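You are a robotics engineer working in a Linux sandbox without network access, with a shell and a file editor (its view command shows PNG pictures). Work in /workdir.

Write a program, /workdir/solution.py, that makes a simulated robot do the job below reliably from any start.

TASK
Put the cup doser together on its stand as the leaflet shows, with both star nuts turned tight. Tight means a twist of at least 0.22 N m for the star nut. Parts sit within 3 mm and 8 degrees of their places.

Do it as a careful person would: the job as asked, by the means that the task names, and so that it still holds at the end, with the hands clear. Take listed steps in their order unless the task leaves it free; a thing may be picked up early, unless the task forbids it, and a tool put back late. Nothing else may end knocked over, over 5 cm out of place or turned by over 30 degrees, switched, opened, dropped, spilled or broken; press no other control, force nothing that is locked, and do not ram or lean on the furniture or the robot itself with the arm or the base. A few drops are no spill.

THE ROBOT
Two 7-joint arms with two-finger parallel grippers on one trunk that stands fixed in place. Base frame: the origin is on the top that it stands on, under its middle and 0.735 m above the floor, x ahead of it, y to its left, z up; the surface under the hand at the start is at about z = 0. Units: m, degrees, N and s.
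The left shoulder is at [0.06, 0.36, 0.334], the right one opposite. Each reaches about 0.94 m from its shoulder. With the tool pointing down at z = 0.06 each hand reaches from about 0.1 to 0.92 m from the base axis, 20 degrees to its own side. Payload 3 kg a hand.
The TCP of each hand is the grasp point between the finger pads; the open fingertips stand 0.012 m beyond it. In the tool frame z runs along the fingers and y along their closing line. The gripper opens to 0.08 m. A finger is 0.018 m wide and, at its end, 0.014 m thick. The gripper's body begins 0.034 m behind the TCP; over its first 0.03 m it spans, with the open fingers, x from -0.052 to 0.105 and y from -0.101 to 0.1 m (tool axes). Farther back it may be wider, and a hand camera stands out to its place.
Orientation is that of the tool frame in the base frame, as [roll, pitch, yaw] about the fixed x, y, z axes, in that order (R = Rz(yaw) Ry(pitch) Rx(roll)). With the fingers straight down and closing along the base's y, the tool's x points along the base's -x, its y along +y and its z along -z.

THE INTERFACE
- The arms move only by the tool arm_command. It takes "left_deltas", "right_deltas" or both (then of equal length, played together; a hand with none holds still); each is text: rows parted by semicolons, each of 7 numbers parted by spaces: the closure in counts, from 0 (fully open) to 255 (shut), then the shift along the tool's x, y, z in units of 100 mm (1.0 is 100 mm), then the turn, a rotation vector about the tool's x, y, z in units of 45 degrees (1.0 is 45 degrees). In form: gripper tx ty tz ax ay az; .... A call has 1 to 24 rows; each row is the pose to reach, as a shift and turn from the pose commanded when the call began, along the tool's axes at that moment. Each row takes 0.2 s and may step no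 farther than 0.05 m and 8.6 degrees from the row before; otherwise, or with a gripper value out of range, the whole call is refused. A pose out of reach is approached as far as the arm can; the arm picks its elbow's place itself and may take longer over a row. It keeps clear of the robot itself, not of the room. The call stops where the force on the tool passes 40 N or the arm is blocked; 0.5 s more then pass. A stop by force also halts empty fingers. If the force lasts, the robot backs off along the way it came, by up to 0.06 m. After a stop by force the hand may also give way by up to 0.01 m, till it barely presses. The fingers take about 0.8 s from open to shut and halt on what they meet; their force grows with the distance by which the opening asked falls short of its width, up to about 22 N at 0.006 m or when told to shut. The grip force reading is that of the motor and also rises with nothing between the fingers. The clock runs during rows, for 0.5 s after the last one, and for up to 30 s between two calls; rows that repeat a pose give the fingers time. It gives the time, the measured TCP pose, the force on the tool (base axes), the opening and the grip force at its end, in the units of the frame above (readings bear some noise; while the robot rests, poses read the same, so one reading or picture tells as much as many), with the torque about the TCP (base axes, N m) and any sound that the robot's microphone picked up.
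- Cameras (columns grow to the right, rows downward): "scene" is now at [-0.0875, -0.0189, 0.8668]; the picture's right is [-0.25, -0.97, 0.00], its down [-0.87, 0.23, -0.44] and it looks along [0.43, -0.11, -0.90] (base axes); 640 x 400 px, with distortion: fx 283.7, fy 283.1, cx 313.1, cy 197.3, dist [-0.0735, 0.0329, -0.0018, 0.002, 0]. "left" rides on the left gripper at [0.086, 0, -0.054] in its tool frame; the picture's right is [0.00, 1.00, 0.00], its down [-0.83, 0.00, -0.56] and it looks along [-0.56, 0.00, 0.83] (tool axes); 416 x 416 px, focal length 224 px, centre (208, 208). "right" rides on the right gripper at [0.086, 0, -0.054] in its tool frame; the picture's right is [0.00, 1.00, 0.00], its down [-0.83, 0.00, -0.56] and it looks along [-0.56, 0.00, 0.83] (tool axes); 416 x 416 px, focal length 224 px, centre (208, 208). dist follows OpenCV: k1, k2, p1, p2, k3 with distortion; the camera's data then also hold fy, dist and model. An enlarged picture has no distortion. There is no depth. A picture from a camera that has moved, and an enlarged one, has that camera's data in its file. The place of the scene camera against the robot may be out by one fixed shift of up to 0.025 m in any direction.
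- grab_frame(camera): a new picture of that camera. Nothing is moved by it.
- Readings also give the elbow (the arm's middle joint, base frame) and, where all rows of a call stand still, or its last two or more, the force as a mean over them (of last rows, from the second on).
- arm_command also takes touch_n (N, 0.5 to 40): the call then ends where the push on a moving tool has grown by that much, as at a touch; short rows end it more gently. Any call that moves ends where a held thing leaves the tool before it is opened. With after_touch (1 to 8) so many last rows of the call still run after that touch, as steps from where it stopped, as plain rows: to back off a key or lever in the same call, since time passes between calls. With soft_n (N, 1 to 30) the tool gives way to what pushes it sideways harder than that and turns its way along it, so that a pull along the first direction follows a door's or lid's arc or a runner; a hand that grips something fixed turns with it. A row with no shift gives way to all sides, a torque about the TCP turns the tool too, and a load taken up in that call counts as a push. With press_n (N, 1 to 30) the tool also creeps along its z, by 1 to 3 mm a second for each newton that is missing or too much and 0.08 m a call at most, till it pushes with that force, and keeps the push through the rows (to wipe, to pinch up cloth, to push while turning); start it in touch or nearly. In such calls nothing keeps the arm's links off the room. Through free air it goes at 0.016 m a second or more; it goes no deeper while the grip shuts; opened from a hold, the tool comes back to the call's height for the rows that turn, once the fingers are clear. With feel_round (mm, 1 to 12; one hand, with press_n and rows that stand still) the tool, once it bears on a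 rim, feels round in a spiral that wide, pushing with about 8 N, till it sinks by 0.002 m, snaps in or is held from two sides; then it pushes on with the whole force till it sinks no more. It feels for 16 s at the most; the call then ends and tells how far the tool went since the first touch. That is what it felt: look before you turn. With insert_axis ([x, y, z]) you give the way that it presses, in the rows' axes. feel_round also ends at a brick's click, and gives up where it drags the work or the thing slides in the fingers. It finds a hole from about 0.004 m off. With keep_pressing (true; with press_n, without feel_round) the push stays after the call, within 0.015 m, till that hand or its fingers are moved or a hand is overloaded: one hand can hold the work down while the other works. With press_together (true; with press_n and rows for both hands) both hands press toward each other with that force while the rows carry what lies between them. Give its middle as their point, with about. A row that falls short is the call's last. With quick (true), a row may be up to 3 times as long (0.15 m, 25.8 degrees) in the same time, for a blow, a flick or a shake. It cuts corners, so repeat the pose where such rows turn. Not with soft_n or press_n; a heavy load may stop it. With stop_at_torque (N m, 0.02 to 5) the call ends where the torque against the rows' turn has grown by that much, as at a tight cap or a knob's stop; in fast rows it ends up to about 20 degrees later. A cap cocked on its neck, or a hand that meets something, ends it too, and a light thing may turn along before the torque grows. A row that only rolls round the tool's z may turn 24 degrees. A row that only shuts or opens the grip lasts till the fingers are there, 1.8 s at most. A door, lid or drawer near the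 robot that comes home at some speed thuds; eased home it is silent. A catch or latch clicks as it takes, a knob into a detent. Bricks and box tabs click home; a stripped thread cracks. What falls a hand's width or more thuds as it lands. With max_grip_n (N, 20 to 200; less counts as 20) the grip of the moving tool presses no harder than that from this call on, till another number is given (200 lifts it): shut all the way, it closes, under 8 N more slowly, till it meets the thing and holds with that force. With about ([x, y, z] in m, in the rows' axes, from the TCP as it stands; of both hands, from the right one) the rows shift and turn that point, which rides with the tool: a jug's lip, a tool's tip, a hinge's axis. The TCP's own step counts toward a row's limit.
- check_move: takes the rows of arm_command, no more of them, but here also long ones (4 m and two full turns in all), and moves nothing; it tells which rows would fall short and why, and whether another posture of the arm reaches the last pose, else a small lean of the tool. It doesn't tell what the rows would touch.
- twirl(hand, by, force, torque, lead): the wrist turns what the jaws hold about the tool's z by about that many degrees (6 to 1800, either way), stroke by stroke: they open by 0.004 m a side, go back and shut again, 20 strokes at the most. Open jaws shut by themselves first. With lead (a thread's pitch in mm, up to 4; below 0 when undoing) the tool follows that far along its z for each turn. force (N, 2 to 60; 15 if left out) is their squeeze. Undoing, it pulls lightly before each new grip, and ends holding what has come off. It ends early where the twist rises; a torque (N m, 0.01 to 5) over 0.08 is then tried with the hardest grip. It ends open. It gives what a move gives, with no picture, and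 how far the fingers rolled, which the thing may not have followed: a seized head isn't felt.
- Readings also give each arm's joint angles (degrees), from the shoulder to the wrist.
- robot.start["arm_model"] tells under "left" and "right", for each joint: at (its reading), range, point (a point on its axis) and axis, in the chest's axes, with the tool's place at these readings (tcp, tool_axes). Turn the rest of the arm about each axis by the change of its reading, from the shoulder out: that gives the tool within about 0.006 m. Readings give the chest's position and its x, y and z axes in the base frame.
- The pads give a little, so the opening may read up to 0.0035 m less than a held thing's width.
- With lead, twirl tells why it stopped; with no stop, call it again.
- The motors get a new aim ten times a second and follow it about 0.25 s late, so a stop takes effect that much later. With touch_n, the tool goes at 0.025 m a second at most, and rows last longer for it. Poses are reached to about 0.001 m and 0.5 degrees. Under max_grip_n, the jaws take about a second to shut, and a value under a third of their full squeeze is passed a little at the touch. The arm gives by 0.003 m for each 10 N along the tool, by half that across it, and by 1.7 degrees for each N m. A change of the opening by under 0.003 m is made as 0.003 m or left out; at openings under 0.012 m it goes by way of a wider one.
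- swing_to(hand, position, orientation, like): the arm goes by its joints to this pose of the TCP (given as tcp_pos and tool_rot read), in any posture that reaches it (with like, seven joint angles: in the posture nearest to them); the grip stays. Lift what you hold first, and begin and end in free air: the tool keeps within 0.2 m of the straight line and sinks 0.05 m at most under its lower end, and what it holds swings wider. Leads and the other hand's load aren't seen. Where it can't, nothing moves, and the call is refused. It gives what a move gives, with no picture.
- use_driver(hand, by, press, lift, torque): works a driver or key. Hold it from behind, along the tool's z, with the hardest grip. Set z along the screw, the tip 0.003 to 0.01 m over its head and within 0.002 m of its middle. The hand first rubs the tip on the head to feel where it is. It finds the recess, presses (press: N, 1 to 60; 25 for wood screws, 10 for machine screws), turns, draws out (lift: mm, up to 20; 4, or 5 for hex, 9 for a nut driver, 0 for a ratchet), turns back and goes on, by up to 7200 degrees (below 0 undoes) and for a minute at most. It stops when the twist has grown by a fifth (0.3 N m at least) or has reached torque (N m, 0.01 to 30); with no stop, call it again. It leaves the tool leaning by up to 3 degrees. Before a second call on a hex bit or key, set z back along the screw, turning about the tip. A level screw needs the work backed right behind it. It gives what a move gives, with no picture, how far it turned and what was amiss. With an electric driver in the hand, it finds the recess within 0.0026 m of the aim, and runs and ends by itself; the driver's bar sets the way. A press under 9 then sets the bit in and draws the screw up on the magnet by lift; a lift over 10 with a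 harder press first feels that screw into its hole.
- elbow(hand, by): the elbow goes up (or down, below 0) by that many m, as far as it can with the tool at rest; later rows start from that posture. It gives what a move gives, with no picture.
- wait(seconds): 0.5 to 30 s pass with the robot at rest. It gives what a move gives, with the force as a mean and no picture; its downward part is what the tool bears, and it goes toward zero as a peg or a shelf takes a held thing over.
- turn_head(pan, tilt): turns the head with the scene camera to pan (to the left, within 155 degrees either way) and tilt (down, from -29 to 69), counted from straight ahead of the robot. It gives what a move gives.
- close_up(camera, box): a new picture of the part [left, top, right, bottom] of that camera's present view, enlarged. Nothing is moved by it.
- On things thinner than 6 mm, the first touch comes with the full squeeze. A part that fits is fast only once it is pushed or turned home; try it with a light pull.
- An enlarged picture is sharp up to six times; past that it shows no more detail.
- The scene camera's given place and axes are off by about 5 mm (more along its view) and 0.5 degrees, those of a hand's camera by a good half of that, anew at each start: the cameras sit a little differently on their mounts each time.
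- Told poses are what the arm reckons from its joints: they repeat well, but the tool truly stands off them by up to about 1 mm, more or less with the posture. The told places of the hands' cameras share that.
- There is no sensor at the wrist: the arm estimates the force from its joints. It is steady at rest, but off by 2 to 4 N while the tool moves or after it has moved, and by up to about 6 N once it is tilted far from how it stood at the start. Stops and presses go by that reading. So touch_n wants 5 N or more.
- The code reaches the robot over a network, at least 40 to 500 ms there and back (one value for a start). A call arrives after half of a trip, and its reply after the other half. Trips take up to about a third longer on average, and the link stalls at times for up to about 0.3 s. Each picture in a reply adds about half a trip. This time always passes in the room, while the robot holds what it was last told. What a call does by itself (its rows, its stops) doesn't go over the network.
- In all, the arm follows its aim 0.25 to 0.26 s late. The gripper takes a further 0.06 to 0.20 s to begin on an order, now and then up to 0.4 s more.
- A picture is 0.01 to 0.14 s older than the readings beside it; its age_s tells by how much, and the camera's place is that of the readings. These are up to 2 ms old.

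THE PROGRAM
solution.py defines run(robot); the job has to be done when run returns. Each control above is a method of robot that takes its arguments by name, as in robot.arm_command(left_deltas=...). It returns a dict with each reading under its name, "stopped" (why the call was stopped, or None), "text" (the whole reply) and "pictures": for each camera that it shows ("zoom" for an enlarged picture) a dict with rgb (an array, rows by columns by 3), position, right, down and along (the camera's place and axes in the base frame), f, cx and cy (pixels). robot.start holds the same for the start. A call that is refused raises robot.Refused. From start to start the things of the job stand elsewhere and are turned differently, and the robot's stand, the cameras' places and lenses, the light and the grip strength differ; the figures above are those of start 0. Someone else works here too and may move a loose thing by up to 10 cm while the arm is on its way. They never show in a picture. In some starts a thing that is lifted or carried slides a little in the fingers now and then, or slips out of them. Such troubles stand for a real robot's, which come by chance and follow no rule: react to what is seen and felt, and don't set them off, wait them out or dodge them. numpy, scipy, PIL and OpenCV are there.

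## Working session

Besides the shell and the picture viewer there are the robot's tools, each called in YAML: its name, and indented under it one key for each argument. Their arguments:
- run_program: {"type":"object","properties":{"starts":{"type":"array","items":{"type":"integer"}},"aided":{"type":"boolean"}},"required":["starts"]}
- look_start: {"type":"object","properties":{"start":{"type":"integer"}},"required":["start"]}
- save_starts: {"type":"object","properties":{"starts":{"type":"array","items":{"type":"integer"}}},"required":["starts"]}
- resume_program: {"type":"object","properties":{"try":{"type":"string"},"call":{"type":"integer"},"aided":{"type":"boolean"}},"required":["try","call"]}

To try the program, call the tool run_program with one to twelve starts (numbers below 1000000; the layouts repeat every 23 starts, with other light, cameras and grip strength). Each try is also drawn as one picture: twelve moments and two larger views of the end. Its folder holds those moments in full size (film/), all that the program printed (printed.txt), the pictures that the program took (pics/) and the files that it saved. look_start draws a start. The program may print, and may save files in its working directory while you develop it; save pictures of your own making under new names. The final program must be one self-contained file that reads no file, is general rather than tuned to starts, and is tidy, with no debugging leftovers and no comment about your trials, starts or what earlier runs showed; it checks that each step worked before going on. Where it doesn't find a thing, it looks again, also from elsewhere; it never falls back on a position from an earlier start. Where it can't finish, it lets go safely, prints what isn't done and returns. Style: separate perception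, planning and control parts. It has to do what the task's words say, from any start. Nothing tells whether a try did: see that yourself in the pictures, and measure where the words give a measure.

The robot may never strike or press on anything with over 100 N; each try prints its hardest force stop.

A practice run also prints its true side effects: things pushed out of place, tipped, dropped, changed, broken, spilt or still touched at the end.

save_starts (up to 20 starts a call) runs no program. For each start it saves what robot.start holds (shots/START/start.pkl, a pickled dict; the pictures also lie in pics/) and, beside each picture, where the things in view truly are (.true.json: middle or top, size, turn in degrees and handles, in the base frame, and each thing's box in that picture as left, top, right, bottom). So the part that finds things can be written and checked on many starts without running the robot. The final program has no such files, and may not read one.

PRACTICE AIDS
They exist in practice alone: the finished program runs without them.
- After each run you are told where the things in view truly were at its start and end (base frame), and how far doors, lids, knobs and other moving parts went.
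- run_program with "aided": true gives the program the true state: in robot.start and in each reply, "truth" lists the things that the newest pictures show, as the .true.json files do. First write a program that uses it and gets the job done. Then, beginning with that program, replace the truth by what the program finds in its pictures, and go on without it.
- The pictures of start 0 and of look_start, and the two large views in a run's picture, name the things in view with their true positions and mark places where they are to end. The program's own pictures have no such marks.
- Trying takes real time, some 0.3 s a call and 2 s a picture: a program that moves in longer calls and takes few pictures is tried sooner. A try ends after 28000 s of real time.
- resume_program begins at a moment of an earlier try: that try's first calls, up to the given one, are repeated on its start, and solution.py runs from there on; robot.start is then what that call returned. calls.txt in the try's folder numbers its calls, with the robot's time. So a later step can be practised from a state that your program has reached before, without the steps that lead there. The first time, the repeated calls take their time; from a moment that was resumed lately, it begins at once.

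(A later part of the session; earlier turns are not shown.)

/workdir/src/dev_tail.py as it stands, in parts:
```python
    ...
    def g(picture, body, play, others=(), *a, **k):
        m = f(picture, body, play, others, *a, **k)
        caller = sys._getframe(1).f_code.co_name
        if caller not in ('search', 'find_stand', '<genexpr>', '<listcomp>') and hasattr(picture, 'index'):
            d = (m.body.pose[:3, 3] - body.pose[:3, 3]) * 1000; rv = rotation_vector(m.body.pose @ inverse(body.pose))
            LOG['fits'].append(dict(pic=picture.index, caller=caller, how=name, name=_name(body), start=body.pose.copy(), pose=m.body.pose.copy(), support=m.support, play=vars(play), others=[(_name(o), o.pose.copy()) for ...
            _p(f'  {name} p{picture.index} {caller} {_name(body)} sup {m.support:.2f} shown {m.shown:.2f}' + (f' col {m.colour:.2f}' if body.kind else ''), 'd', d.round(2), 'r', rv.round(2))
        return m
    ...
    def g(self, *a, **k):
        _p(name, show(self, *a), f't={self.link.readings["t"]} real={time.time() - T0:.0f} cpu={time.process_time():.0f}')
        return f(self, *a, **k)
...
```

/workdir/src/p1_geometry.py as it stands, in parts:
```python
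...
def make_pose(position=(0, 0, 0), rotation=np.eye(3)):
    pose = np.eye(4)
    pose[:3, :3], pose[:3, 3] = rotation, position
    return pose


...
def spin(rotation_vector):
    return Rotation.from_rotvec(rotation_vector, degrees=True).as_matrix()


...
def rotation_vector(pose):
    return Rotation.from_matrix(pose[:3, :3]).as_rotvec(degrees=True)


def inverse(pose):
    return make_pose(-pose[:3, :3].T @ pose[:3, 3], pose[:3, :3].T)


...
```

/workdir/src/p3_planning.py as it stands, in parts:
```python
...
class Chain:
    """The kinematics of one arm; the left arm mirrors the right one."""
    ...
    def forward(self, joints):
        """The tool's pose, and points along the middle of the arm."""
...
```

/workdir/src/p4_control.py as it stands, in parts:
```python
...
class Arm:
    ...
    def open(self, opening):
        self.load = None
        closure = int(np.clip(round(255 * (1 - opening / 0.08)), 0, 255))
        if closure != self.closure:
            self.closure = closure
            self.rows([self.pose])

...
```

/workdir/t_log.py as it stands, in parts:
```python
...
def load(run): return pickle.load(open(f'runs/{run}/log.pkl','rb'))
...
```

View /workdir/v/a.png

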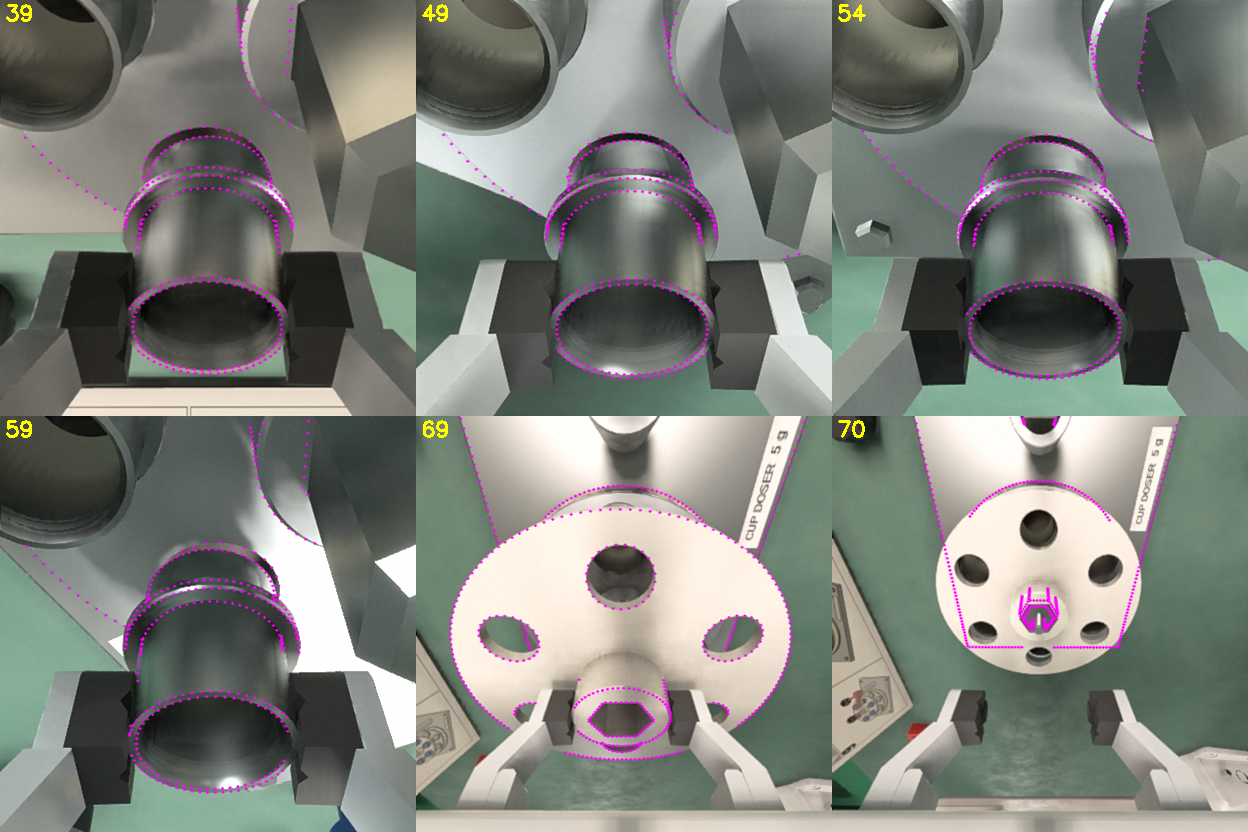

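```bash
cd /workdir && cat > t_track.py <<'EOF'
import sys,pickle
exec(open('src/p1_geometry.py').read())
np.set_printoptions(precision=2,suppress=True,linewidth=200)
L=pickle.load(open(f'runs/{sys.argv[1]}/log.pkl','rb'))
def P(r,s): return make_pose(r[s+'_tcp_pos'],Rotation.from_euler('xyz',r[s+'_tool_rot'],True).as_matrix())
prev=None
lo,hi=int(sys.argv[2]),int(sys.argv[3])
for i,(c,a,r) in enumerate(L['calls']):
    if c=='arm_command' and prev is not None and lo<=i+1<=hi:
        s='left' if 'left_deltas' in a else 'right'
        rows=[list(map(float,x.split())) for x in a[s+'_deltas'].split(';')]
        d=make_pose(np.array(rows[-1][1:4])*0.1,spin(np.array(rows[-1][4:])*45))
        p0,p1=P(prev,s),P(r,s); g=p0@d
        print(i+1,s[0],len(rows),rows[-1][0],'asked',(g[:3,3]-p0[:3,3])*1000,rotation_vector(g@inverse(p0)),'err',(p1[:3,3]-g[:3,3])*1000,rotation_vector(p1@inverse(g)),'F',r[s+'_ft_force'],'STOP' if r['stopped'] else '')
    elif lo<=i+1<=hi: print(i+1,c)
    if 'left_tcp_pos' in r: prev=r
EOF
python3 t_track.py 014_start8 114 200
```

```text
114 r 1 115.0 asked [0. 0. 0.] [0. 0. 0.] err [ 0.1 -0.1 -0.1] [0. 0. 0.] F [1.1, 0.0, -0.6] 
115 r 16 115.0 asked [-98.51 438.91 -56.6 ] [ 0.04  0.41 50.2 ] err [-0.09  0.19 -0.2 ] [-0.02 -0.22  0.2 ] F [1.5, 0.0, 0.3] 
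116 close_up
117 r 6 115.0 asked [  2.54  -1.02 -52.3 ] [0.01 0.22 7.07] err [ 0.26 -0.48 -0.3 ] [ 0.04  0.13 -0.17] F [0.8, 0.6, -1.0] 
118 close_up
119 r 7 115.0 asked [ -0.71   0.   -23.09] [-0.05 -0.13 -1.87] err [-0.09  0.6  -0.21] [0.05 0.13 0.17] F [0.2, -0.2, -0.3] 
120 r 1 255.0 asked [0. 0. 0.] [0. 0. 0.] err [0.1 0.1 0.2] [0. 0. 0.] F [0.1, -1.0, -0.6] 
121 r 7 255.0 asked [ 0.44 -0.22 75.9 ] [-0.05 -0.13  1.87] err [-0.04  0.22  0.2 ] [ 0.05 -0.31 -0.37] F [-0.4, -1.0, -0.9] 
122 r 17 255.0 asked [  97.   -491.98   68.09] [  0.27   0.31 -57.42] err [1.4  0.08 0.91] [0.15 0.14 0.02] F [0.2, -0.3, -1.0] 
123 close_up
124 r 8 255.0 asked [  -2.66    0.05 -110.54] [-0.29 -0.13 -0.  ] err [ 0.06 -0.35 -0.26] [-0.21  0.07 -0.  ] F [1.0, 0.9, -0.1] 
125 close_up
126 r 2 255.0 asked [-0.9  -0.94 -0.03] [-0.03  0.01 -0.  ] err [ 0.1  -0.26  0.03] [ 0.03 -0.01  0.  ] F [-0.2, 1.1, -0.6] 
127 r 2 255.0 asked [-0.1   0.26 -0.03] [-0.03  0.01 -0.  ] err [ 0.   -0.26  0.03] [ 0.03 -0.01  0.  ] F [0.0, 1.2, -0.6] 
128 r 2 255.0 asked [-0.    0.26 -0.03] [-0.03  0.01 -0.  ] err [ 0.   -0.26  0.03] [ 0.03 -0.01  0.  ] F [-0.3, 1.0, -0.4] 
129 r 10 255.0 asked [ -0.     0.26 -10.03] [-0.03  0.01 -0.  ] err [-0.4   0.44  0.03] [ 0.03 -0.01  0.  ] F [0.5, -0.7, -1.5] 
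130 r 4 255.0 asked [ 0.4  -0.44 -6.53] [-0.03  0.01 -0.  ] err [ 0.6   0.44 -0.27] [ 0.03 -0.01  0.  ] F [0.6, 0.4, -1.4] 
131 r 1 140.0 asked [0. 0. 0.] [0. 0. 0.] err [ 0.  -0.1  0.1] [0. 0. 0.] F [0.7, 0.3, -0.7] 
132 r 8 140.0 asked [  0.   -0.  127.5] [0. 0. 0.] err [-0.7  0.4  0.9] [-0.36 -0.02  0.  ] F [0.3, 1.4, -0.9] 
133 close_up
134 r 1 115.0 asked [0. 0. 0.] [0. 0. 0.] err [ 0.  -0.1 -0.2] [0. 0. 0.] F [0.3, 1.3, -1.0] 
135 r 21 115.0 asked [-282.1   214.91  -69.9 ] [  0.31   0.66 128.54] err [-0.7  -0.91 -0.2 ] [0.09 0.11 0.05] F [0.9, 0.2, -0.5] 
136 close_up
137 r 5 115.0 asked [  1.28   0.18 -52.3 ] [-0.08 -0.12  2.69] err [0.52 0.62 0.6 ] [0.08 0.12 0.11] F [0.9, -0.7, -0.7] 
138 close_up
139 r 7 115.0 asked [ -0.21  -0.48 -24.13] [-0.08 -0.12  2.18] err [ 0.01 -0.52 -0.17] [ 0.05 -0.19  0.02] F [1.7, -0.2, 0.5] 
140 r 1 255.0 asked [0. 0. 0.] [0. 0. 0.] err [0.1 0.1 0. ] [0. 0. 0.] F [2.2, 0.2, 0.0] 
141 r 7 255.0 asked [-0.42  0.28 76.2 ] [-0.04  0.2  -2.31] err [-0.08  0.12 -0.1 ] [-0.26 -0.25  0.21] F [0.3, 0.9, -1.7] 
142 r 23 255.0 asked [ 262.57 -115.06   55.99] [  -0.49   -3.33 -140.26] err [-0.67 -1.24 -1.59] [ 0.16  0.14 -0.28] F [0.4, -0.4, -0.5] 
143 r 9 255.0 asked [ 69.55 -71.15  14.03] [  2.14  -0.95 -51.24] err [0.15 0.05 0.47] [-0.19  0.21  0.12] F [0.9, 0.1, -1.7] 
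144 close_up
145 r 8 255.0 asked [  -3.89    0.63 -109.82] [ 0.11  0.84 -0.  ] err [ 0.29  0.57 -0.58] [ 0.2  -0.04 -0.  ] F [0.0, 0.5, 0.4] 
146 close_up
147 r 2 255.0 asked [-0.31 -0.88 -0.57] [-0.24 -0.01 -0.  ] err [ 0.31 -0.42  0.37] [0.24 0.01 0.  ] F [0.1, -0.2, -0.5] 
148 r 2 255.0 asked [-0.31  0.42 -0.37] [-0.24 -0.01 -0.  ] err [ 0.41 -0.32  0.17] [-0.26  0.02  0.01] F [-0.3, 0.2, -1.0] 
149 r 2 255.0 asked [-0.41  0.32 -0.17] [ 0.26 -0.02 -0.01] err [-0.59  0.78 -0.23] [-0.26  0.02  0.01] F [1.4, 0.0, 0.0] 
150 r 10 255.0 asked [ 0.59 -0.78 -9.77] [ 0.26 -0.02 -0.01] err [-0.39  0.78  7.37] [0.24 0.01 0.  ] F [1.8, 1.6, 1.8] STOP
151 r 3 255.0 asked [0. 0. 0.] [0. 0. 0.] err [  2.1   0.1 -14.8] [ 0.19 -0.9  -0.  ] F [1.4, 0.6, 2.3] STOP
152 r 1 140.0 asked [0. 0. 0.] [0. 0. 0.] err [-0.1 -0.1 -0.1] [0. 0. 0.] F [1.4, 0.7, 1.7] 
153 r 8 140.0 asked [ -0.    0.  128.5] [0. 0. 0.] err [ 0.7  0.4 -0.4] [ 0.1 -0.  -0. ] F [0.5, 0.2, -0.8] 
154 close_up
155 l 1 115.0 asked [0. 0. 0.] [0. 0. 0.] err [0. 0. 0.] [0. 0. 0.] F [-0.4, 0.5, -1.6] 
156 r 23 140.0 asked [ -54.85 -716.45  188.33] [  0.88  -0.78 -64.16] err [-0.75 -0.05  0.67] [ 0.24  0.12 -0.04] F [-0.2, 0.6, -1.4] 
157 r 11 140.0 asked [-321.8  -116.42   76.97] [ -0.6    1.31 -25.1 ] err [ 0.3   0.42 -0.07] [-0.2 -0.2 -0.1] F [0.1, 0.2, 1.1] 
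158 swing_to
159 l 23 115.0 asked [ 347.96 -354.99 -215.05] [  0.42   1.32 -90.54] err [-0.16 -0.51 -0.65] [-0.    0.13 -0.16] F [-1.5, 0.7, -0.8] 
160 l 12 115.0 asked [  80.61 -175.49 -120.7 ] [ -0.98  -0.44 -32.87] err [1.59 0.59 0.6 ] [-0.    0.    0.27] F [0.1, 1.0, 0.5] 
161 close_up
162 l 5 115.0 asked [ -0.68  -2.07 -53.1 ] [-0.   -0.   -2.02] err [-0.72 -0.03  0.5 ] [ 0.   -0.   -0.28] F [-0.3, 0.2, -0.5] 
163 close_up
164 l 8 115.0 asked [  3.02  -0.95 -26.69] [-0.  -0.   7.3] err [ 0.48  0.25 -0.61] [-0.  0.  0.] F [-0.3, 1.5, -0.3] 
165 l 1 255.0 asked [0. 0. 0.] [0. 0. 0.] err [0.  0.1 0. ] [-0.   0.   0.1] F [-0.2, 1.6, -0.4] 
166 l 7 255.0 asked [-2.78  0.63 79.3 ] [-0.   -0.   -7.12] err [-0.62 -0.33  0.3 ] [-0.03 -0.22  0.12] F [-1.2, 0.2, -4.2] 
167 l 17 255.0 asked [ -49.84 -480.79   67.59] [-0.25  0.12 94.77] err [ 0.34  0.59 -0.19] [0.2  0.23 0.03] F [0.7, -0.8, -3.2] 
168 close_up
169 l 8 255.0 asked [  -0.75    2.14 -111.97] [-0.56  0.17 -0.  ] err [-0.15 -0.74  0.17] [-0.03 -0.18  0.  ] F [0.7, -0.1, -1.4] 
170 close_up
171 l 2 255.0 asked [ 0.21  1.54 -1.51] [0.1  0.14 0.  ] err [-0.41 -0.04  0.11] [-0.1  -0.14 -0.  ] F [0.0, 0.1, -1.3] 
172 l 2 255.0 asked [ 0.41  0.04 -0.11] [0.1  0.14 0.  ] err [ 0.89 -0.14 -0.29] [-0.07  0.31 -0.  ] F [-1.0, -0.2, -2.1] 
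173 l 2 255.0 asked [-0.89  0.14  0.29] [ 0.07 -0.31  0.  ] err [-0.31  0.16  0.31] [-0.1  -0.14  0.  ] F [0.0, -0.2, -2.1] 
174 l 10 255.0 asked [  0.31  -0.16 -10.31] [0.1  0.14 0.  ] err [ 0.39  0.26 -0.39] [-0.1  -0.14 -0.  ] F [1.1, -0.7, -0.6] 
175 l 4 255.0 asked [-0.39 -0.26 -6.11] [0.1  0.14 0.  ] err [-0.11  0.26  0.21] [ 0.02  0.26 -0.  ] F [1.9, -0.7, 0.7] 
176 l 1 140.0 asked [0. 0. 0.] [0. 0. 0.] err [ 0.   0.  -0.1] [0. 0. 0.] F [1.4, -0.9, 0.0] 
177 l 8 140.0 asked [ -0.   -0.  129.7] [0. 0. 0.] err [-0.8 -0.6  0. ] [ 0.  -0.   0.1] F [0.2, 0.5, -2.3] 
178 close_up
179 l 1 115.0 asked [0. 0. 0.] [0. 0. 0.] err [ 0.1 -0.1 -0.1] [0. 0. 0.] F [0.2, 0.5, -2.3] 
180 l 23 115.0 asked [-194.14  -53.99  -60.12] [  -0.64   -0.53 -151.97] err [-0.06  0.19 -0.38] [ 0.4  -0.26  0.08] F [0.5, 0.6, -1.5] 
181 l 5 115.0 asked [-27.34  -0.47  -7.1 ] [ -0.35   0.28 -21.48] err [0.34 0.67 0.2 ] [-0.24  0.21 -0.22] F [0.2, 0.5, -0.8] 
182 close_up
183 l 5 115.0 asked [ -0.72   0.17 -52.7 ] [ 0.23 -0.22 -2.5 ] err [ 0.12 -0.17 -0.  ] [0.09 0.18 0.  ] F [-0.9, 1.7, -0.1] 
184 close_up
185 l 8 115.0 asked [ -0.59  -1.56 -25.33] [-0.07 -0.19  8.56] err [-0.01  0.16  0.33] [ 0.07 -0.13 -0.06] F [-0.4, 0.4, -0.5] 
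186 l 1 255.0 asked [0. 0. 0.] [0. 0. 0.] err [0.  0.  0.1] [ 0.  -0.  -0.1] F [-0.3, 0.5, -0.5] 
187 l 7 255.0 asked [ 0.48  1.57 77.4 ] [-0.06  0.13 -8.4 ] err [-0.38 -0.07 -0.7 ] [-0.09 -0.18  0.2 ] F [-1.1, 1.1, -1.7] 
188 l 20 255.0 asked [175.74  77.65  69.53] [   0.23   -0.19 -124.16] err [ 0.66 -0.25 -0.03] [ 0.11 -0.07  0.26] F [0.1, 0.4, -2.2] 
189 close_up
190 l 8 255.0 asked [  -1.45    1.29 -110.46] [-0.46 -0.16 -0.  ] err [-0.45  0.21 -0.44] [-0.04  0.22 -0.5 ] F [0.5, 1.3, -1.9] 
191 close_up
192 l 2 255.0 asked [ 0.11  0.34 -0.95] [-0.11 -0.3   0.  ] err [-0.21 -0.34  0.45] [ 0.11  0.3  -0.  ] F [0.3, 1.4, -1.9] 
193 l 2 255.0 asked [ 0.21  0.34 -0.45] [-0.11 -0.3   0.  ] err [ 0.39 -0.24 -0.15] [-0.4  -0.22  0.  ] F [0.5, 1.3, -1.6] 
194 l 2 255.0 asked [-0.39  0.24  0.15] [ 0.4   0.22 -0.  ] err [-0.31 -0.04  0.75] [ 0.13 -0.14  0.  ] F [0.7, 1.9, -2.0] 
195 l 10 255.0 asked [  0.31   0.04 -10.75] [-0.13  0.14 -0.  ] err [ 0.19 -0.24  7.25] [ 0.05 -0.19  0.  ] F [0.2, 1.2, -1.3] STOP
196 l 3 255.0 asked [0. 0. 0.] [0. 0. 0.] err [ -0.7   2.1 -15.4] [-0.41  0.92 -0.31] F [-0.3, 0.6, 1.3] STOP
197 l 1 140.0 asked [0. 0. 0.] [0. 0. 0.] err [ 0.   0.2 -0.5] [0. 0. 0.] F [-0.3, 0.6, -1.1] 
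198 l 8 140.0 asked [ -0.    0.  130.5] [0. 0. 0.] err [-0.8  0.4 -0.4] [-0.04 -0.14  0.  ] F [-0.6, -0.3, -1.6] 
199 close_up
200 l 1 115.0 asked [0. 0. 0.] [0. 0. 0.] err [ 0.  -0.1 -0.1] [0. 0. 0.] F [-0.7, -0.2, -1.7] 
```

```bash
cd /workdir && python3 - <<'EOF'
import pickle,numpy as np
np.set_printoptions(precision=2,suppress=True,linewidth=200)
L=pickle.load(open('/workdir/runs/014_start8/log.pkl','rb'))
for i in list(range(123,131))+list(range(144,151))+list(range(168,176))+list(range(189,196)):
    c,a,r=L['calls'][i]
    s='left' if 'left_deltas' in a else 'right'
    print(i+1,c,r.get(s+'_joint angles'),r.get(s+'_tcp_pos'),r.get(s+'_tool_rot'))
Q=np.array([r[s+'_joint angles'] for c,a,r in L['calls'] for s in ('left','right') if s+'_deltas' in a])
for j in range(7):
    q=np.unique(Q[:,j])
    best=sorted(((abs(np.exp(2j*np.pi*q/p).mean()),p) for p in np.arange(0.21,1.0,0.0002)),reverse=True)[:1]
    print(j,len(q),best)
EOF
```

```text
124 arm_command [-17.8, 14.2, 43.5, 154.8, -34.1, 17.9, -1.9] [0.39, -0.1454, 0.0734] [-179.9, -0.2, -120.5]
125 close_up None None None
126 arm_command [-17.9, 14.0, 43.6, 155.0, -34.0, 17.8, -2.0] [0.3892, -0.1466, 0.0734] [-179.9, -0.2, -120.5]
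127 arm_command [-17.9, 14.0, 43.6, 155.0, -34.0, 17.8, -2.0] [0.3891, -0.1466, 0.0734] [-179.9, -0.2, -120.5]
128 arm_command [-17.9, 14.0, 43.6, 155.0, -34.0, 17.8, -2.0] [0.3891, -0.1466, 0.0734] [-179.9, -0.2, -120.5]
129 arm_command [-14.8, 16.1, 39.6, 154.2, -38.3, 16.9, 1.3] [0.3887, -0.1459, 0.0634] [-179.9, -0.2, -120.5]
130 arm_command [-12.9, 17.5, 37.1, 153.5, -40.9, 16.4, 3.2] [0.3897, -0.1459, 0.0566] [-179.9, -0.2, -120.5]
131 arm_command [-12.9, 17.5, 37.1, 153.5, -40.9, 16.4, 3.2] [0.3897, -0.146, 0.0567] [-179.9, -0.2, -120.5]
145 arm_command [2.0, 17.0, 27.0, 145.9, -19.8, 20.9, 47.4] [0.4354, -0.1176, 0.0734] [179.9, -1.1, 179.3]
146 close_up None None None
147 arm_command [1.9, 16.9, 26.9, 146.0, -19.8, 20.9, 47.3] [0.4354, -0.1189, 0.0732] [179.9, -1.1, 179.3]
148 arm_command [2.5, 17.0, 26.5, 145.7, -20.4, 21.3, 47.9] [0.4355, -0.1188, 0.073] [-179.6, -1.1, 179.3]
149 arm_command [2.6, 17.0, 26.5, 145.8, -20.4, 21.3, 48.1] [0.4345, -0.1177, 0.0726] [-179.6, -1.1, 179.3]
150 arm_command [2.4, 17.4, 26.5, 145.9, -20.4, 20.5, 47.8] [0.4347, -0.1177, 0.0702] [179.9, -1.1, 179.3]
151 arm_command [5.5, 20.0, 22.7, 145.2, -24.3, 17.7, 50.9] [0.4368, -0.1176, 0.0554] [179.7, -0.2, 179.3]
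169 arm_command [28.4, 29.6, 18.5, 122.9, -17.7, 29.9, 119.9] [0.4388, -0.061, 0.0709] [-179.9, -0.4, -120.1]
170 close_up None None None
171 arm_command [31.0, 29.2, 15.9, 123.3, -15.1, 29.2, 118.1] [0.4386, -0.0595, 0.0695] [-179.9, -0.4, -120.1]
172 arm_command [32.5, 29.2, 14.4, 122.9, -12.9, 29.5, 116.3] [0.4399, -0.0596, 0.0691] [179.7, -0.6, -120.1]
173 arm_command [34.5, 28.7, 12.6, 123.4, -11.9, 28.9, 115.9] [0.4387, -0.0593, 0.0697] [-179.9, -0.4, -120.1]
174 arm_command [47.1, 29.4, 0.7, 123.2, 0.0, 27.1, 107.6] [0.4394, -0.0592, 0.059] [-179.9, -0.4, -120.1]
175 arm_command [46.9, 30.2, 0.9, 122.9, 0.3, 27.0, 107.3] [0.4389, -0.0592, 0.0531] [179.7, -0.5, -120.1]
176 arm_command [46.9, 30.2, 0.9, 122.9, 0.3, 27.0, 107.3] [0.4389, -0.0592, 0.053] [179.7, -0.5, -120.1]
190 arm_command [10.4, 27.7, 36.0, 132.5, -34.4, 28.3, -166.3] [0.3904, -0.0345, 0.0729] [179.8, -0.5, -60.3]
191 close_up None None None
192 arm_command [10.5, 27.8, 35.9, 132.5, -34.4, 28.3, -166.2] [0.3903, -0.0345, 0.0724] [179.8, -0.5, -60.3]
193 arm_command [10.7, 27.7, 35.5, 132.8, -35.1, 27.3, -165.7] [0.3909, -0.0344, 0.0718] [180.0, -1.2, -60.3]
194 arm_command [10.9, 27.6, 35.5, 132.6, -35.1, 28.0, -165.6] [0.3902, -0.0342, 0.0727] [-179.8, -0.7, -60.3]
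195 arm_command [11.2, 28.1, 35.0, 132.5, -35.7, 27.7, -165.2] [0.3907, -0.0344, 0.0692] [-179.8, -0.8, -60.3]
196 arm_command [11.3, 30.5, 34.0, 132.0, -37.2, 26.4, -165.0] [0.39, -0.0323, 0.0538] [179.2, -0.7, -60.6]
0 454 [(np.float64(0.09327029557570522), np.float64(0.7274000000000148))]
1 257 [(np.float64(0.1050783222015258), np.float64(0.9376000000000209))]
2 432 [(np.float64(0.09114201831448299), np.float64(0.9252000000000205))]
3 230 [(np.float64(0.09718124573243873), np.float64(0.23700000000000077))]
4 322 [(np.float64(0.09895709742067132), np.float64(0.5400000000000095))]
5 261 [(np.float64(0.09537519851200348), np.float64(0.281000000000002))]
6 372 [(np.float64(0.10840013310374974), np.float64(0.4514000000000069))]
```

```bash
cd /workdir && cat > t_track2.py <<'EOF'
import sys,pickle
exec(open('src/p1_geometry.py').read()+open('src/p3_planning.py').read())
np.set_printoptions(precision=2,suppress=True,linewidth=200)
L=pickle.load(open(f'runs/{sys.argv[1]}/log.pkl','rb'))
def P(r,s): return make_pose(r[s+'_tcp_pos'],Rotation.from_euler('xyz',r[s+'_tool_rot'],True).as_matrix())
prev=None; cmd={}
lo,hi=int(sys.argv[2]),int(sys.argv[3])
pics={p['call']:p for p in L['pics']}
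for i,(c,a,r) in enumerate(L['calls']):
    show=lo<=i+1<=hi
    if c=='arm_command' and prev is not None:
        s='left' if 'left_deltas' in a else 'right'
        rows=[list(map(float,x.split())) for x in a[s+'_deltas'].split(';')]
        d=make_pose(np.array(rows[-1][1:4])*0.1,spin(np.array(rows[-1][4:])*45))
        cmd[s]=cmd.get(s,P(prev,s))@d
        p1=P(r,s); g=cmd[s]; fk=Chain(s).forward(np.array(r[s+'_joint angles']))[0]
        if show: print(i+1,s[0],len(rows),int(rows[-1][0]),'meas-cmd',(p1[:3,3]-g[:3,3])*1000,rotation_vector(p1@inverse(g)),'fk-cmd',(fk[:3,3]-g[:3,3])*1000,rotation_vector(fk@inverse(g)),'STOP' if r['stopped'] else '')
        if r['stopped']: cmd[s]=p1
    elif c=='swing_to': cmd[a['hand']]=make_pose(a['position'],Rotation.from_euler('xyz',a['orientation'],True).as_matrix()); show and print('swing')
    elif c=='close_up' and show and a['camera']!='scene':
        s=a['camera']; rel=inverse(P(prev,s))@pics[i+1]['pose']; rel2=inverse(cmd[s])@pics[i+1]['pose']; rel3=inverse(Chain(s).forward(np.array(prev[s+'_joint angles']))[0])@pics[i+1]['pose']
        print('     pic in meas',rel[:3,3]*1000,rotation_vector(rel),' in cmd',rel2[:3,3]*1000,rotation_vector(rel2),'in fk',rotation_vector(rel3))
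    if 'left_tcp_pos' in r: prev=r
EOF
python3 t_track2.py 014_start8 100 200
```

```text
100 r 1 255 meas-cmd [-0.89 -0.55  0.01] [ 0.23 -0.24 -0.18] fk-cmd [-1.23 -0.11  0.32] [ 0.23 -0.27 -0.13] 
101 r 8 255 meas-cmd [-1.15 -0.6  -0.19] [-0.19 -0.07  0.  ] fk-cmd [-0.88 -1.03 -0.43] [-0.23 -0.04  0.08] 
102 r 13 255 meas-cmd [-0.39 -0.92 -0.16] [-0.09 -0.02 -0.08] fk-cmd [-0.75 -0.65 -0.2 ] [-0.04 -0.03 -0.05] 
     pic in meas [ 88.33   0.18 -56.3 ] [-26.99 -27.05  87.1 ]  in cmd [ 89.24   0.23 -56.25] [-26.87 -27.07  87.17] in fk [-26.93 -27.04  87.13]
104 r 5 255 meas-cmd [-0.54 -0.09 -0.28] [ 0.17 -0.07  0.24] fk-cmd [ 0.06 -0.16  0.2 ] [ 0.19 -0.07  0.18] 
     pic in meas [ 88.37   0.21 -56.5 ] [-26.94 -26.99  87.15]  in cmd [ 88.9    0.24 -55.95] [-27.14 -27.04  86.9 ] in fk [-26.92 -26.96  87.1 ]
106 r 2 255 meas-cmd [-0.54  0.03  0.06] [-0.11 -0.01  0.04] fk-cmd [-0.37  0.48  0.44] [-0.02 -0.15  0.09] 
107 r 2 255 meas-cmd [-0.74 -0.15 -0.49] [ 0.2   0.05 -0.25] fk-cmd [-0.51 -0.67 -0.6 ] [ 0.13  0.02 -0.23] 
108 r 2 255 meas-cmd [-0.74 -0.24  0.45] [0.01 0.06 0.05] fk-cmd [-0.47  0.21  0.71] [0.   0.   0.02] 
109 r 11 255 meas-cmd [-0.85 -0.12 -0.51] [-0.05  0.1  -0.14] fk-cmd [-0.9  -0.36 -0.65] [-0.1   0.18 -0.22] 
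110 r 12 255 meas-cmd [-0.81  0.07  0.84] [-0.1   0.14  0.16] fk-cmd [-0.52 -0.27  0.69] [-0.13  0.13  0.14] 
111 r 1 105 meas-cmd [-0.51 -1.03 -0.06] [-0.1   0.14  0.16] fk-cmd [-0.31 -0.77  0.02] [-0.15  0.11  0.14] 
112 r 6 105 meas-cmd [-0.48 -0.56  0.34] [-0.02  0.09  0.06] fk-cmd [-0.43 -0.29  0.53] [0.02 0.07 0.17] 
     pic in meas [ 88.26   0.03 -56.2 ] [-26.93 -27.01  87.08]  in cmd [ 88.93   0.   -56.63] [-26.95 -26.9   87.05] in fk [-26.88 -27.02  87.19]
114 r 1 115 meas-cmd [-0.38 -0.66  0.24] [-0.02  0.09  0.06] fk-cmd [ 0.08 -0.92  0.53] [-0.03  0.04  0.06] 
115 r 16 115 meas-cmd [-1.02 -0.59  0.05] [-0.04 -0.13  0.26] fk-cmd [-0.1  -1.09 -0.5 ] [-0.06 -0.13  0.18] 
     pic in meas [ 89.65   0.12 -55.85] [-26.98 -27.07  87.16]  in cmd [ 89.77   0.98 -56.04] [-26.87 -27.01  86.9 ] in fk [-27.   -27.07  87.08]
117 r 6 115 meas-cmd [-0.63 -1.09 -0.24] [0.   0.   0.08] fk-cmd [-0.68 -0.94 -0.58] [0.03 0.02 0.08] 
     pic in meas [ 89.31   0.5  -56.46] [-26.9  -27.04  87.03]  in cmd [ 90.     1.43 -56.22] [-26.91 -27.01  86.95] in fk [-26.86 -27.01  87.04]
119 r 7 115 meas-cmd [-0.71 -0.49 -0.45] [0.05 0.13 0.26] fk-cmd [-0.14 -0.61 -0.66] [0.08 0.12 0.26] 
120 r 1 255 meas-cmd [-0.61 -0.39 -0.25] [0.05 0.13 0.26] fk-cmd [ 0.23 -0.25  0.49] [0.14 0.05 0.26] 
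121 r 7 255 meas-cmd [-0.47 -0.23 -0.05] [ 0.1  -0.18 -0.12] fk-cmd [-0.25 -0.11  0.34] [ 0.12 -0.25 -0.12] 
122 r 17 255 meas-cmd [-0.28 -0.46  0.34] [ 0.24 -0.04 -0.09] fk-cmd [ 0.15 -0.51  0.61] [ 0.26 -0.08 -0.21] 
     pic in meas [ 88.21   0.42 -55.91] [-26.95 -27.04  87.12]  in cmd [ 88.97   0.49 -55.9 ] [-27.18 -27.18  87.2 ] in fk [-26.95 -26.96  87.02]
124 r 8 255 meas-cmd [-0.15 -0.34  0.08] [ 0.03  0.03 -0.09] fk-cmd [-0.28 -0.58 -0.2 ] [ 0.    0.09 -0.06] 
     pic in meas [ 88.22  -0.12 -56.21] [-26.92 -26.97  87.11]  in cmd [ 88.61  -0.07 -56.27] [-26.95 -26.97  87.22] in fk [-26.93 -27.05  87.13]
126 r 2 255 meas-cmd [-0.05 -0.6   0.11] [ 0.06  0.03 -0.09] fk-cmd [-0.09 -0.23  0.11] [ 0.01  0.04 -0.02] 
127 r 2 255 meas-cmd [-0.05 -0.85  0.14] [ 0.09  0.02 -0.09] fk-cmd [ 0.01 -0.49  0.14] [ 0.04  0.03 -0.02] 
128 r 2 255 meas-cmd [-0.04 -1.11  0.17] [ 0.12  0.02 -0.09] fk-cmd [ 0.01 -0.75  0.17] [ 0.07  0.03 -0.02] 
129 r 10 255 meas-cmd [-0.45 -0.65  0.2 ] [ 0.15  0.01 -0.09] fk-cmd [-0.16 -0.89  0.17] [ 0.13  0.05 -0.11] 
130 r 4 255 meas-cmd [ 0.15 -0.19 -0.07] [ 0.18  0.   -0.09] fk-cmd [ 0.41 -0.61  0.09] [ 0.15  0.05 -0.14] 
131 r 1 140 meas-cmd [ 0.15 -0.29  0.03] [ 0.18  0.   -0.09] fk-cmd [ 0.41 -0.61  0.09] [ 0.15  0.05 -0.14] 
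132 r 8 140 meas-cmd [-0.54 -0.28  0.93] [-0.18 -0.02 -0.09] fk-cmd [-0.35 -0.04  1.19] [-0.12 -0.06 -0.06] 
     pic in meas [ 88.48  -0.17 -55.85] [-26.96 -27.    87.1 ]  in cmd [ 88.85   0.4  -57.01] [-26.74 -26.99  87.18] in fk [-26.89 -26.94  87.14]
134 r 1 115 meas-cmd [-0.54 -0.38  0.73] [-0.18 -0.02 -0.09] fk-cmd [-0.57 -0.05  0.79] [-0.15  0.02 -0.08] 
135 r 21 115 meas-cmd [-0.88 -1.06 -0.25] [-0.1   0.1  -0.04] fk-cmd [-0.6  -1.4  -0.04] [-0.13  0.02  0.07] 
     pic in meas [ 90.01   2.06 -56.37] [-26.96 -26.92  87.15]  in cmd [ 89.1    2.96 -55.96] [-27.11 -26.95  87.19] in fk [-26.96 -27.03  87.23]
137 r 5 115 meas-cmd [-0.44 -0.54  0.35] [-0.02  0.21  0.07] fk-cmd [-0.08 -0.52  0.31] [-0.04  0.2  -0.11] 
     pic in meas [ 89.71   1.83 -56.17] [-26.91 -26.92  87.21]  in cmd [ 89.39   2.19 -56.19] [-27.07 -27.08  87.1 ] in fk [-26.93 -26.88  87.02]
139 r 7 115 meas-cmd [-0.52 -1.06  0.18] [0.02 0.02 0.09] fk-cmd [-1.   -0.89  0.18] [ 0.03 -0.01  0.26] 
140 r 1 255 meas-cmd [-0.42 -0.96  0.18] [0.02 0.02 0.09] fk-cmd [-1.   -0.89  0.18] [ 0.03 -0.01  0.16] 
141 r 7 255 meas-cmd [-0.48 -0.88  0.08] [-0.23 -0.23  0.29] fk-cmd [ 0.08 -0.8   0.45] [-0.22 -0.22  0.24] 
142 r 23 255 meas-cmd [-0.78 -0.55  0.03] [-0.08 -0.1   0.01] fk-cmd [-0.89 -0.65  0.04] [-0.08 -0.1  -0.02] 
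143 r 9 255 meas-cmd [-0.64 -0.48  0.72] [-0.27  0.11  0.13] fk-cmd [-0.38 -1.41  0.7 ] [-0.26  0.06 -0.02] 
     pic in meas [ 87.55   0.77 -56.16] [-27.   -27.04  87.1 ]  in cmd [ 88.09   0.35 -57.03] [-26.73 -27.12  86.92] in fk [-26.98 -26.96  86.96]
145 r 8 255 meas-cmd [-0.56 -0.42  0.14] [-0.07  0.06  0.13] fk-cmd [-0.72 -0.68 -0.22] [0.   0.08 0.11] 
     pic in meas [ 87.44   1.07 -55.99] [-27.03 -27.01  87.08]  in cmd [ 87.93   0.52 -56.21] [-26.95 -26.98  86.95] in fk [-26.99 -27.07  87.04]
147 r 2 255 meas-cmd [-0.25 -0.84  0.51] [0.17 0.07 0.13] fk-cmd [ 0.   -1.58  0.42] [0.17 0.07 0.03] 
148 r 2 255 meas-cmd [ 0.16 -1.15  0.68] [-0.09  0.09  0.14] fk-cmd [ 0.52 -0.96  0.53] [-0.01  0.03  0.17] 
149 r 2 255 meas-cmd [-0.43 -0.37  0.45] [-0.36  0.1   0.15] fk-cmd [-0.36 -1.01  0.21] [-0.33  0.13  0.1 ] 
150 r 10 255 meas-cmd [-0.84  0.35  7.82] [-0.12  0.11  0.15] fk-cmd [-0.85  0.06  8.  ] [-0.06  0.09  0.21] STOP
151 r 3 255 meas-cmd [  2.1   0.1 -14.8] [ 0.19 -0.9  -0.  ] fk-cmd [  2.37   0.81 -14.6 ] [ 0.25 -0.94  0.03] STOP
152 r 1 140 meas-cmd [-0.1 -0.1 -0.1] [0. 0. 0.] fk-cmd [0.69 0.05 0.2 ] [ 0.06 -0.04 -0.07] 
153 r 8 140 meas-cmd [ 0.6  0.3 -0.5] [ 0.1 -0.  -0. ] fk-cmd [ 0.34  0.5  -0.62] [0.02 0.01 0.05] 
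     pic in meas [ 87.45   1.05 -56.21] [-26.91 -27.06  87.11]  in cmd [ 86.85   1.26 -55.72] [-26.99 -26.98  87.14] in fk [-26.97 -27.02  87.18]
155 l 1 115 meas-cmd [-0.2  0.2 -0.1] [-0.2 -0.2  0.2] fk-cmd [ 0.15 -0.14 -0.41] [-0.27 -0.13  0.21] 
156 r 23 140 meas-cmd [-0.15  0.25 -0.03] [ 0.24  0.12 -0.04] fk-cmd [ 0.08 -0.24 -0.15] [ 0.22  0.18 -0.03] 
157 r 11 140 meas-cmd [0.22 0.57 0.07] [ 0.04 -0.08 -0.14] fk-cmd [ 0.9   0.74 -0.08] [ 0.02 -0.17 -0.08] 
swing
159 l 23 115 meas-cmd [1.54 0.15 1.61] [-0.2  -0.07  0.04] fk-cmd [1.33 0.52 1.71] [-0.21 -0.14  0.12] 
160 l 12 115 meas-cmd [3.39 0.36 2.92] [-0.2  -0.07  0.31] fk-cmd [3.51 0.45 2.92] [-0.2  -0.09  0.28] 
     pic in meas [ 87.28  -0.97 -56.64] [-26.54 -27.09  87.14]  in cmd [ 84.82   0.85 -59.31] [-26.62 -27.23  86.78] in fk [-26.52 -27.09  87.11]
162 l 5 115 meas-cmd [2.74 0.14 3.43] [-0.2  -0.07  0.03] fk-cmd [ 2.37 -0.23  3.  ] [-0.19  0.    0.06] 
     pic in meas [ 87.36  -0.74 -56.44] [-26.52 -27.05  87.06]  in cmd [ 85.39   1.05 -59.61] [-26.56 -27.27  86.97] in fk [-26.59 -27.08  87.09]
164 l 8 115 meas-cmd [3.26 0.3  2.83] [-0.2  -0.07  0.03] fk-cmd [ 3.34 -0.57  2.73] [-0.24 -0.08  0.04] 
165 l 1 255 meas-cmd [3.26 0.4  2.83] [-0.2  -0.07  0.13] fk-cmd [3.16 0.3  2.63] [-0.21 -0.06  0.13] 
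166 l 7 255 meas-cmd [2.54 0.34 3.13] [-0.24 -0.29  0.25] fk-cmd [2.3  0.67 2.91] [-0.23 -0.21  0.34] 
167 l 17 255 meas-cmd [4.63 0.99 4.66] [-0.04 -0.07  0.28] fk-cmd [4.76 1.41 4.79] [-0.09 -0.04  0.35] 
     pic in meas [ 87.29  -0.83 -56.59] [-26.38 -27.1   87.1 ]  in cmd [ 84.08  -4.65 -61.27] [-26.37 -27.07  86.81] in fk [-26.41 -27.16  87.16]
169 l 8 255 meas-cmd [4.6  0.17 4.82] [-0.07 -0.25  0.28] fk-cmd [4.22 0.53 4.13] [ 0.06 -0.2   0.21] 
     pic in meas [ 87.38  -1.   -56.54] [-26.48 -27.16  87.09]  in cmd [ 85.01  -5.05 -61.3 ] [-26.39 -27.32  86.74] in fk [-26.34 -27.15  87.  ]
171 l 2 255 meas-cmd [4.19 0.13 4.93] [-0.16 -0.38  0.28] fk-cmd [3.64 0.47 4.16] [-0.1  -0.29  0.27] 
172 l 2 255 meas-cmd [ 5.08 -0.01  4.64] [-0.23 -0.07  0.28] fk-cmd [4.94 0.16 4.17] [-0.18 -0.02  0.25] 
173 l 2 255 meas-cmd [4.77 0.14 4.95] [-0.33 -0.21  0.28] fk-cmd [4.4  0.16 4.48] [-0.21 -0.19  0.24] 
174 l 10 255 meas-cmd [5.2  0.35 4.56] [-0.42 -0.34  0.28] fk-cmd [ 5.47 -0.3   4.89] [-0.48 -0.41  0.27] 
175 l 4 255 meas-cmd [5.13 0.56 4.77] [-0.4  -0.08  0.28] fk-cmd [5.09 0.31 5.04] [-0.45 -0.09  0.27] 
176 l 1 140 meas-cmd [5.13 0.56 4.67] [-0.4  -0.08  0.28] fk-cmd [5.09 0.31 5.04] [-0.45 -0.09  0.27] 
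177 l 8 140 meas-cmd [4.14 0.88 4.67] [-0.4  -0.08  0.38] fk-cmd [3.97 0.94 4.79] [-0.44 -0.09  0.38] 
     pic in meas [ 87.48  -1.06 -56.39] [-26.43 -27.11  87.15]  in cmd [ 84.33  -4.43 -61.58] [-26.03 -26.96  86.76] in fk [-26.47 -27.11  87.15]
179 l 1 115 meas-cmd [4.24 0.78 4.57] [-0.4  -0.08  0.38] fk-cmd [4.3  0.57 4.51] [-0.44 -0.09  0.38] 
180 l 23 115 meas-cmd [ 4.62 -0.73  4.29] [-0.01 -0.34  0.45] fk-cmd [ 5.42 -0.45  4.56] [-0.02 -0.35  0.5 ] 
181 l 5 115 meas-cmd [ 5.01 -0.28  4.32] [-0.24 -0.13  0.23] fk-cmd [4.58 0.12 3.98] [-0.23 -0.12  0.19] 
     pic in meas [ 87.73  -0.93 -56.59] [-26.53 -27.    87.08]  in cmd [ 89.65   3.18 -60.68] [-26.87 -26.9   86.9 ] in fk [-26.55 -26.99  87.05]
183 l 5 115 meas-cmd [ 5.25 -0.68  4.32] [-0.16  0.05  0.23] fk-cmd [ 5.79 -0.38  4.04] [-0.16  0.05  0.27] 
     pic in meas [ 87.5   -0.48 -56.44] [-26.52 -27.01  87.16]  in cmd [ 89.39   4.13 -60.53] [-26.71 -27.05  86.92] in fk [-26.51 -27.02  87.2 ]
185 l 8 115 meas-cmd [ 5.22 -0.59  4.66] [-0.09 -0.08  0.17] fk-cmd [ 4.93 -0.82  4.54] [-0.07 -0.05  0.1 ] 
186 l 1 255 meas-cmd [ 5.22 -0.59  4.76] [-0.09 -0.08  0.07] fk-cmd [ 5.28 -1.2   5.34] [-0.15 -0.12 -0.  ] 
187 l 7 255 meas-cmd [ 4.73 -0.53  4.05] [-0.18 -0.26  0.27] fk-cmd [ 4.77 -0.71  4.15] [-0.21 -0.29  0.34] 
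188 l 20 255 meas-cmd [4.72 0.26 4.57] [-0.07 -0.33  0.53] fk-cmd [ 4.5  -0.11  4.75] [-0.12 -0.3   0.45] 
     pic in meas [ 87.55  -1.03 -56.29] [-26.46 -27.05  87.15]  in cmd [ 89.41  -5.81 -61.22] [-26.19 -26.91  86.6 ] in fk [-26.46 -27.1   87.05]
190 l 8 255 meas-cmd [4.88 0.32 4.12] [-0.11 -0.11  0.03] fk-cmd [4.98 0.16 4.65] [-0.16 -0.19 -0.06] 
     pic in meas [ 87.58  -0.89 -56.69] [-26.41 -27.06  87.15]  in cmd [ 89.59  -5.28 -61.04] [-26.28 -26.96  87.13] in fk [-26.53 -27.06  87.06]
192 l 2 255 meas-cmd [ 4.67 -0.02  4.56] [0.   0.2  0.03] fk-cmd [4.38 0.04 4.63] [0.01 0.21 0.03] 
193 l 2 255 meas-cmd [ 5.06 -0.26  4.41] [-0.4  -0.02  0.03] fk-cmd [ 4.7  -0.49  4.73] [-0.39  0.   -0.02] 
194 l 2 255 meas-cmd [ 4.74 -0.3   5.16] [-0.26 -0.16  0.03] fk-cmd [ 5.05 -0.59  5.21] [-0.26 -0.26 -0.06] 
195 l 10 255 meas-cmd [ 4.96 -0.59 12.4 ] [-0.22 -0.35  0.04] fk-cmd [ 4.93  0.12 12.14] [-0.09 -0.38 -0.02] STOP
196 l 3 255 meas-cmd [ -0.7   2.1 -15.4] [-0.41  0.92 -0.31] fk-cmd [  0.04   2.67 -15.22] [-0.33  0.87 -0.27] STOP
197 l 1 140 meas-cmd [ 0.   0.2 -0.5] [0. 0. 0.] fk-cmd [-0.31 -0.25 -0.36] [ 0.01 -0.02 -0.05] 
198 l 8 140 meas-cmd [-0.8  0.6 -0.9] [-0.04 -0.14  0.  ] fk-cmd [-0.67  1.19 -1.12] [-0.04 -0.14  0.  ] 
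     pic in meas [ 87.69  -0.96 -56.45] [-26.38 -27.08  87.16]  in cmd [ 86.66  -0.47 -55.71] [-26.22 -27.08  87.14] in fk [-26.38 -27.08  87.16]
200 l 1 115 meas-cmd [-0.8  0.5 -1. ] [-0.04 -0.14  0.  ] fk-cmd [-0.65  0.14 -0.44] [-0.08 -0.26 -0.16] 
```

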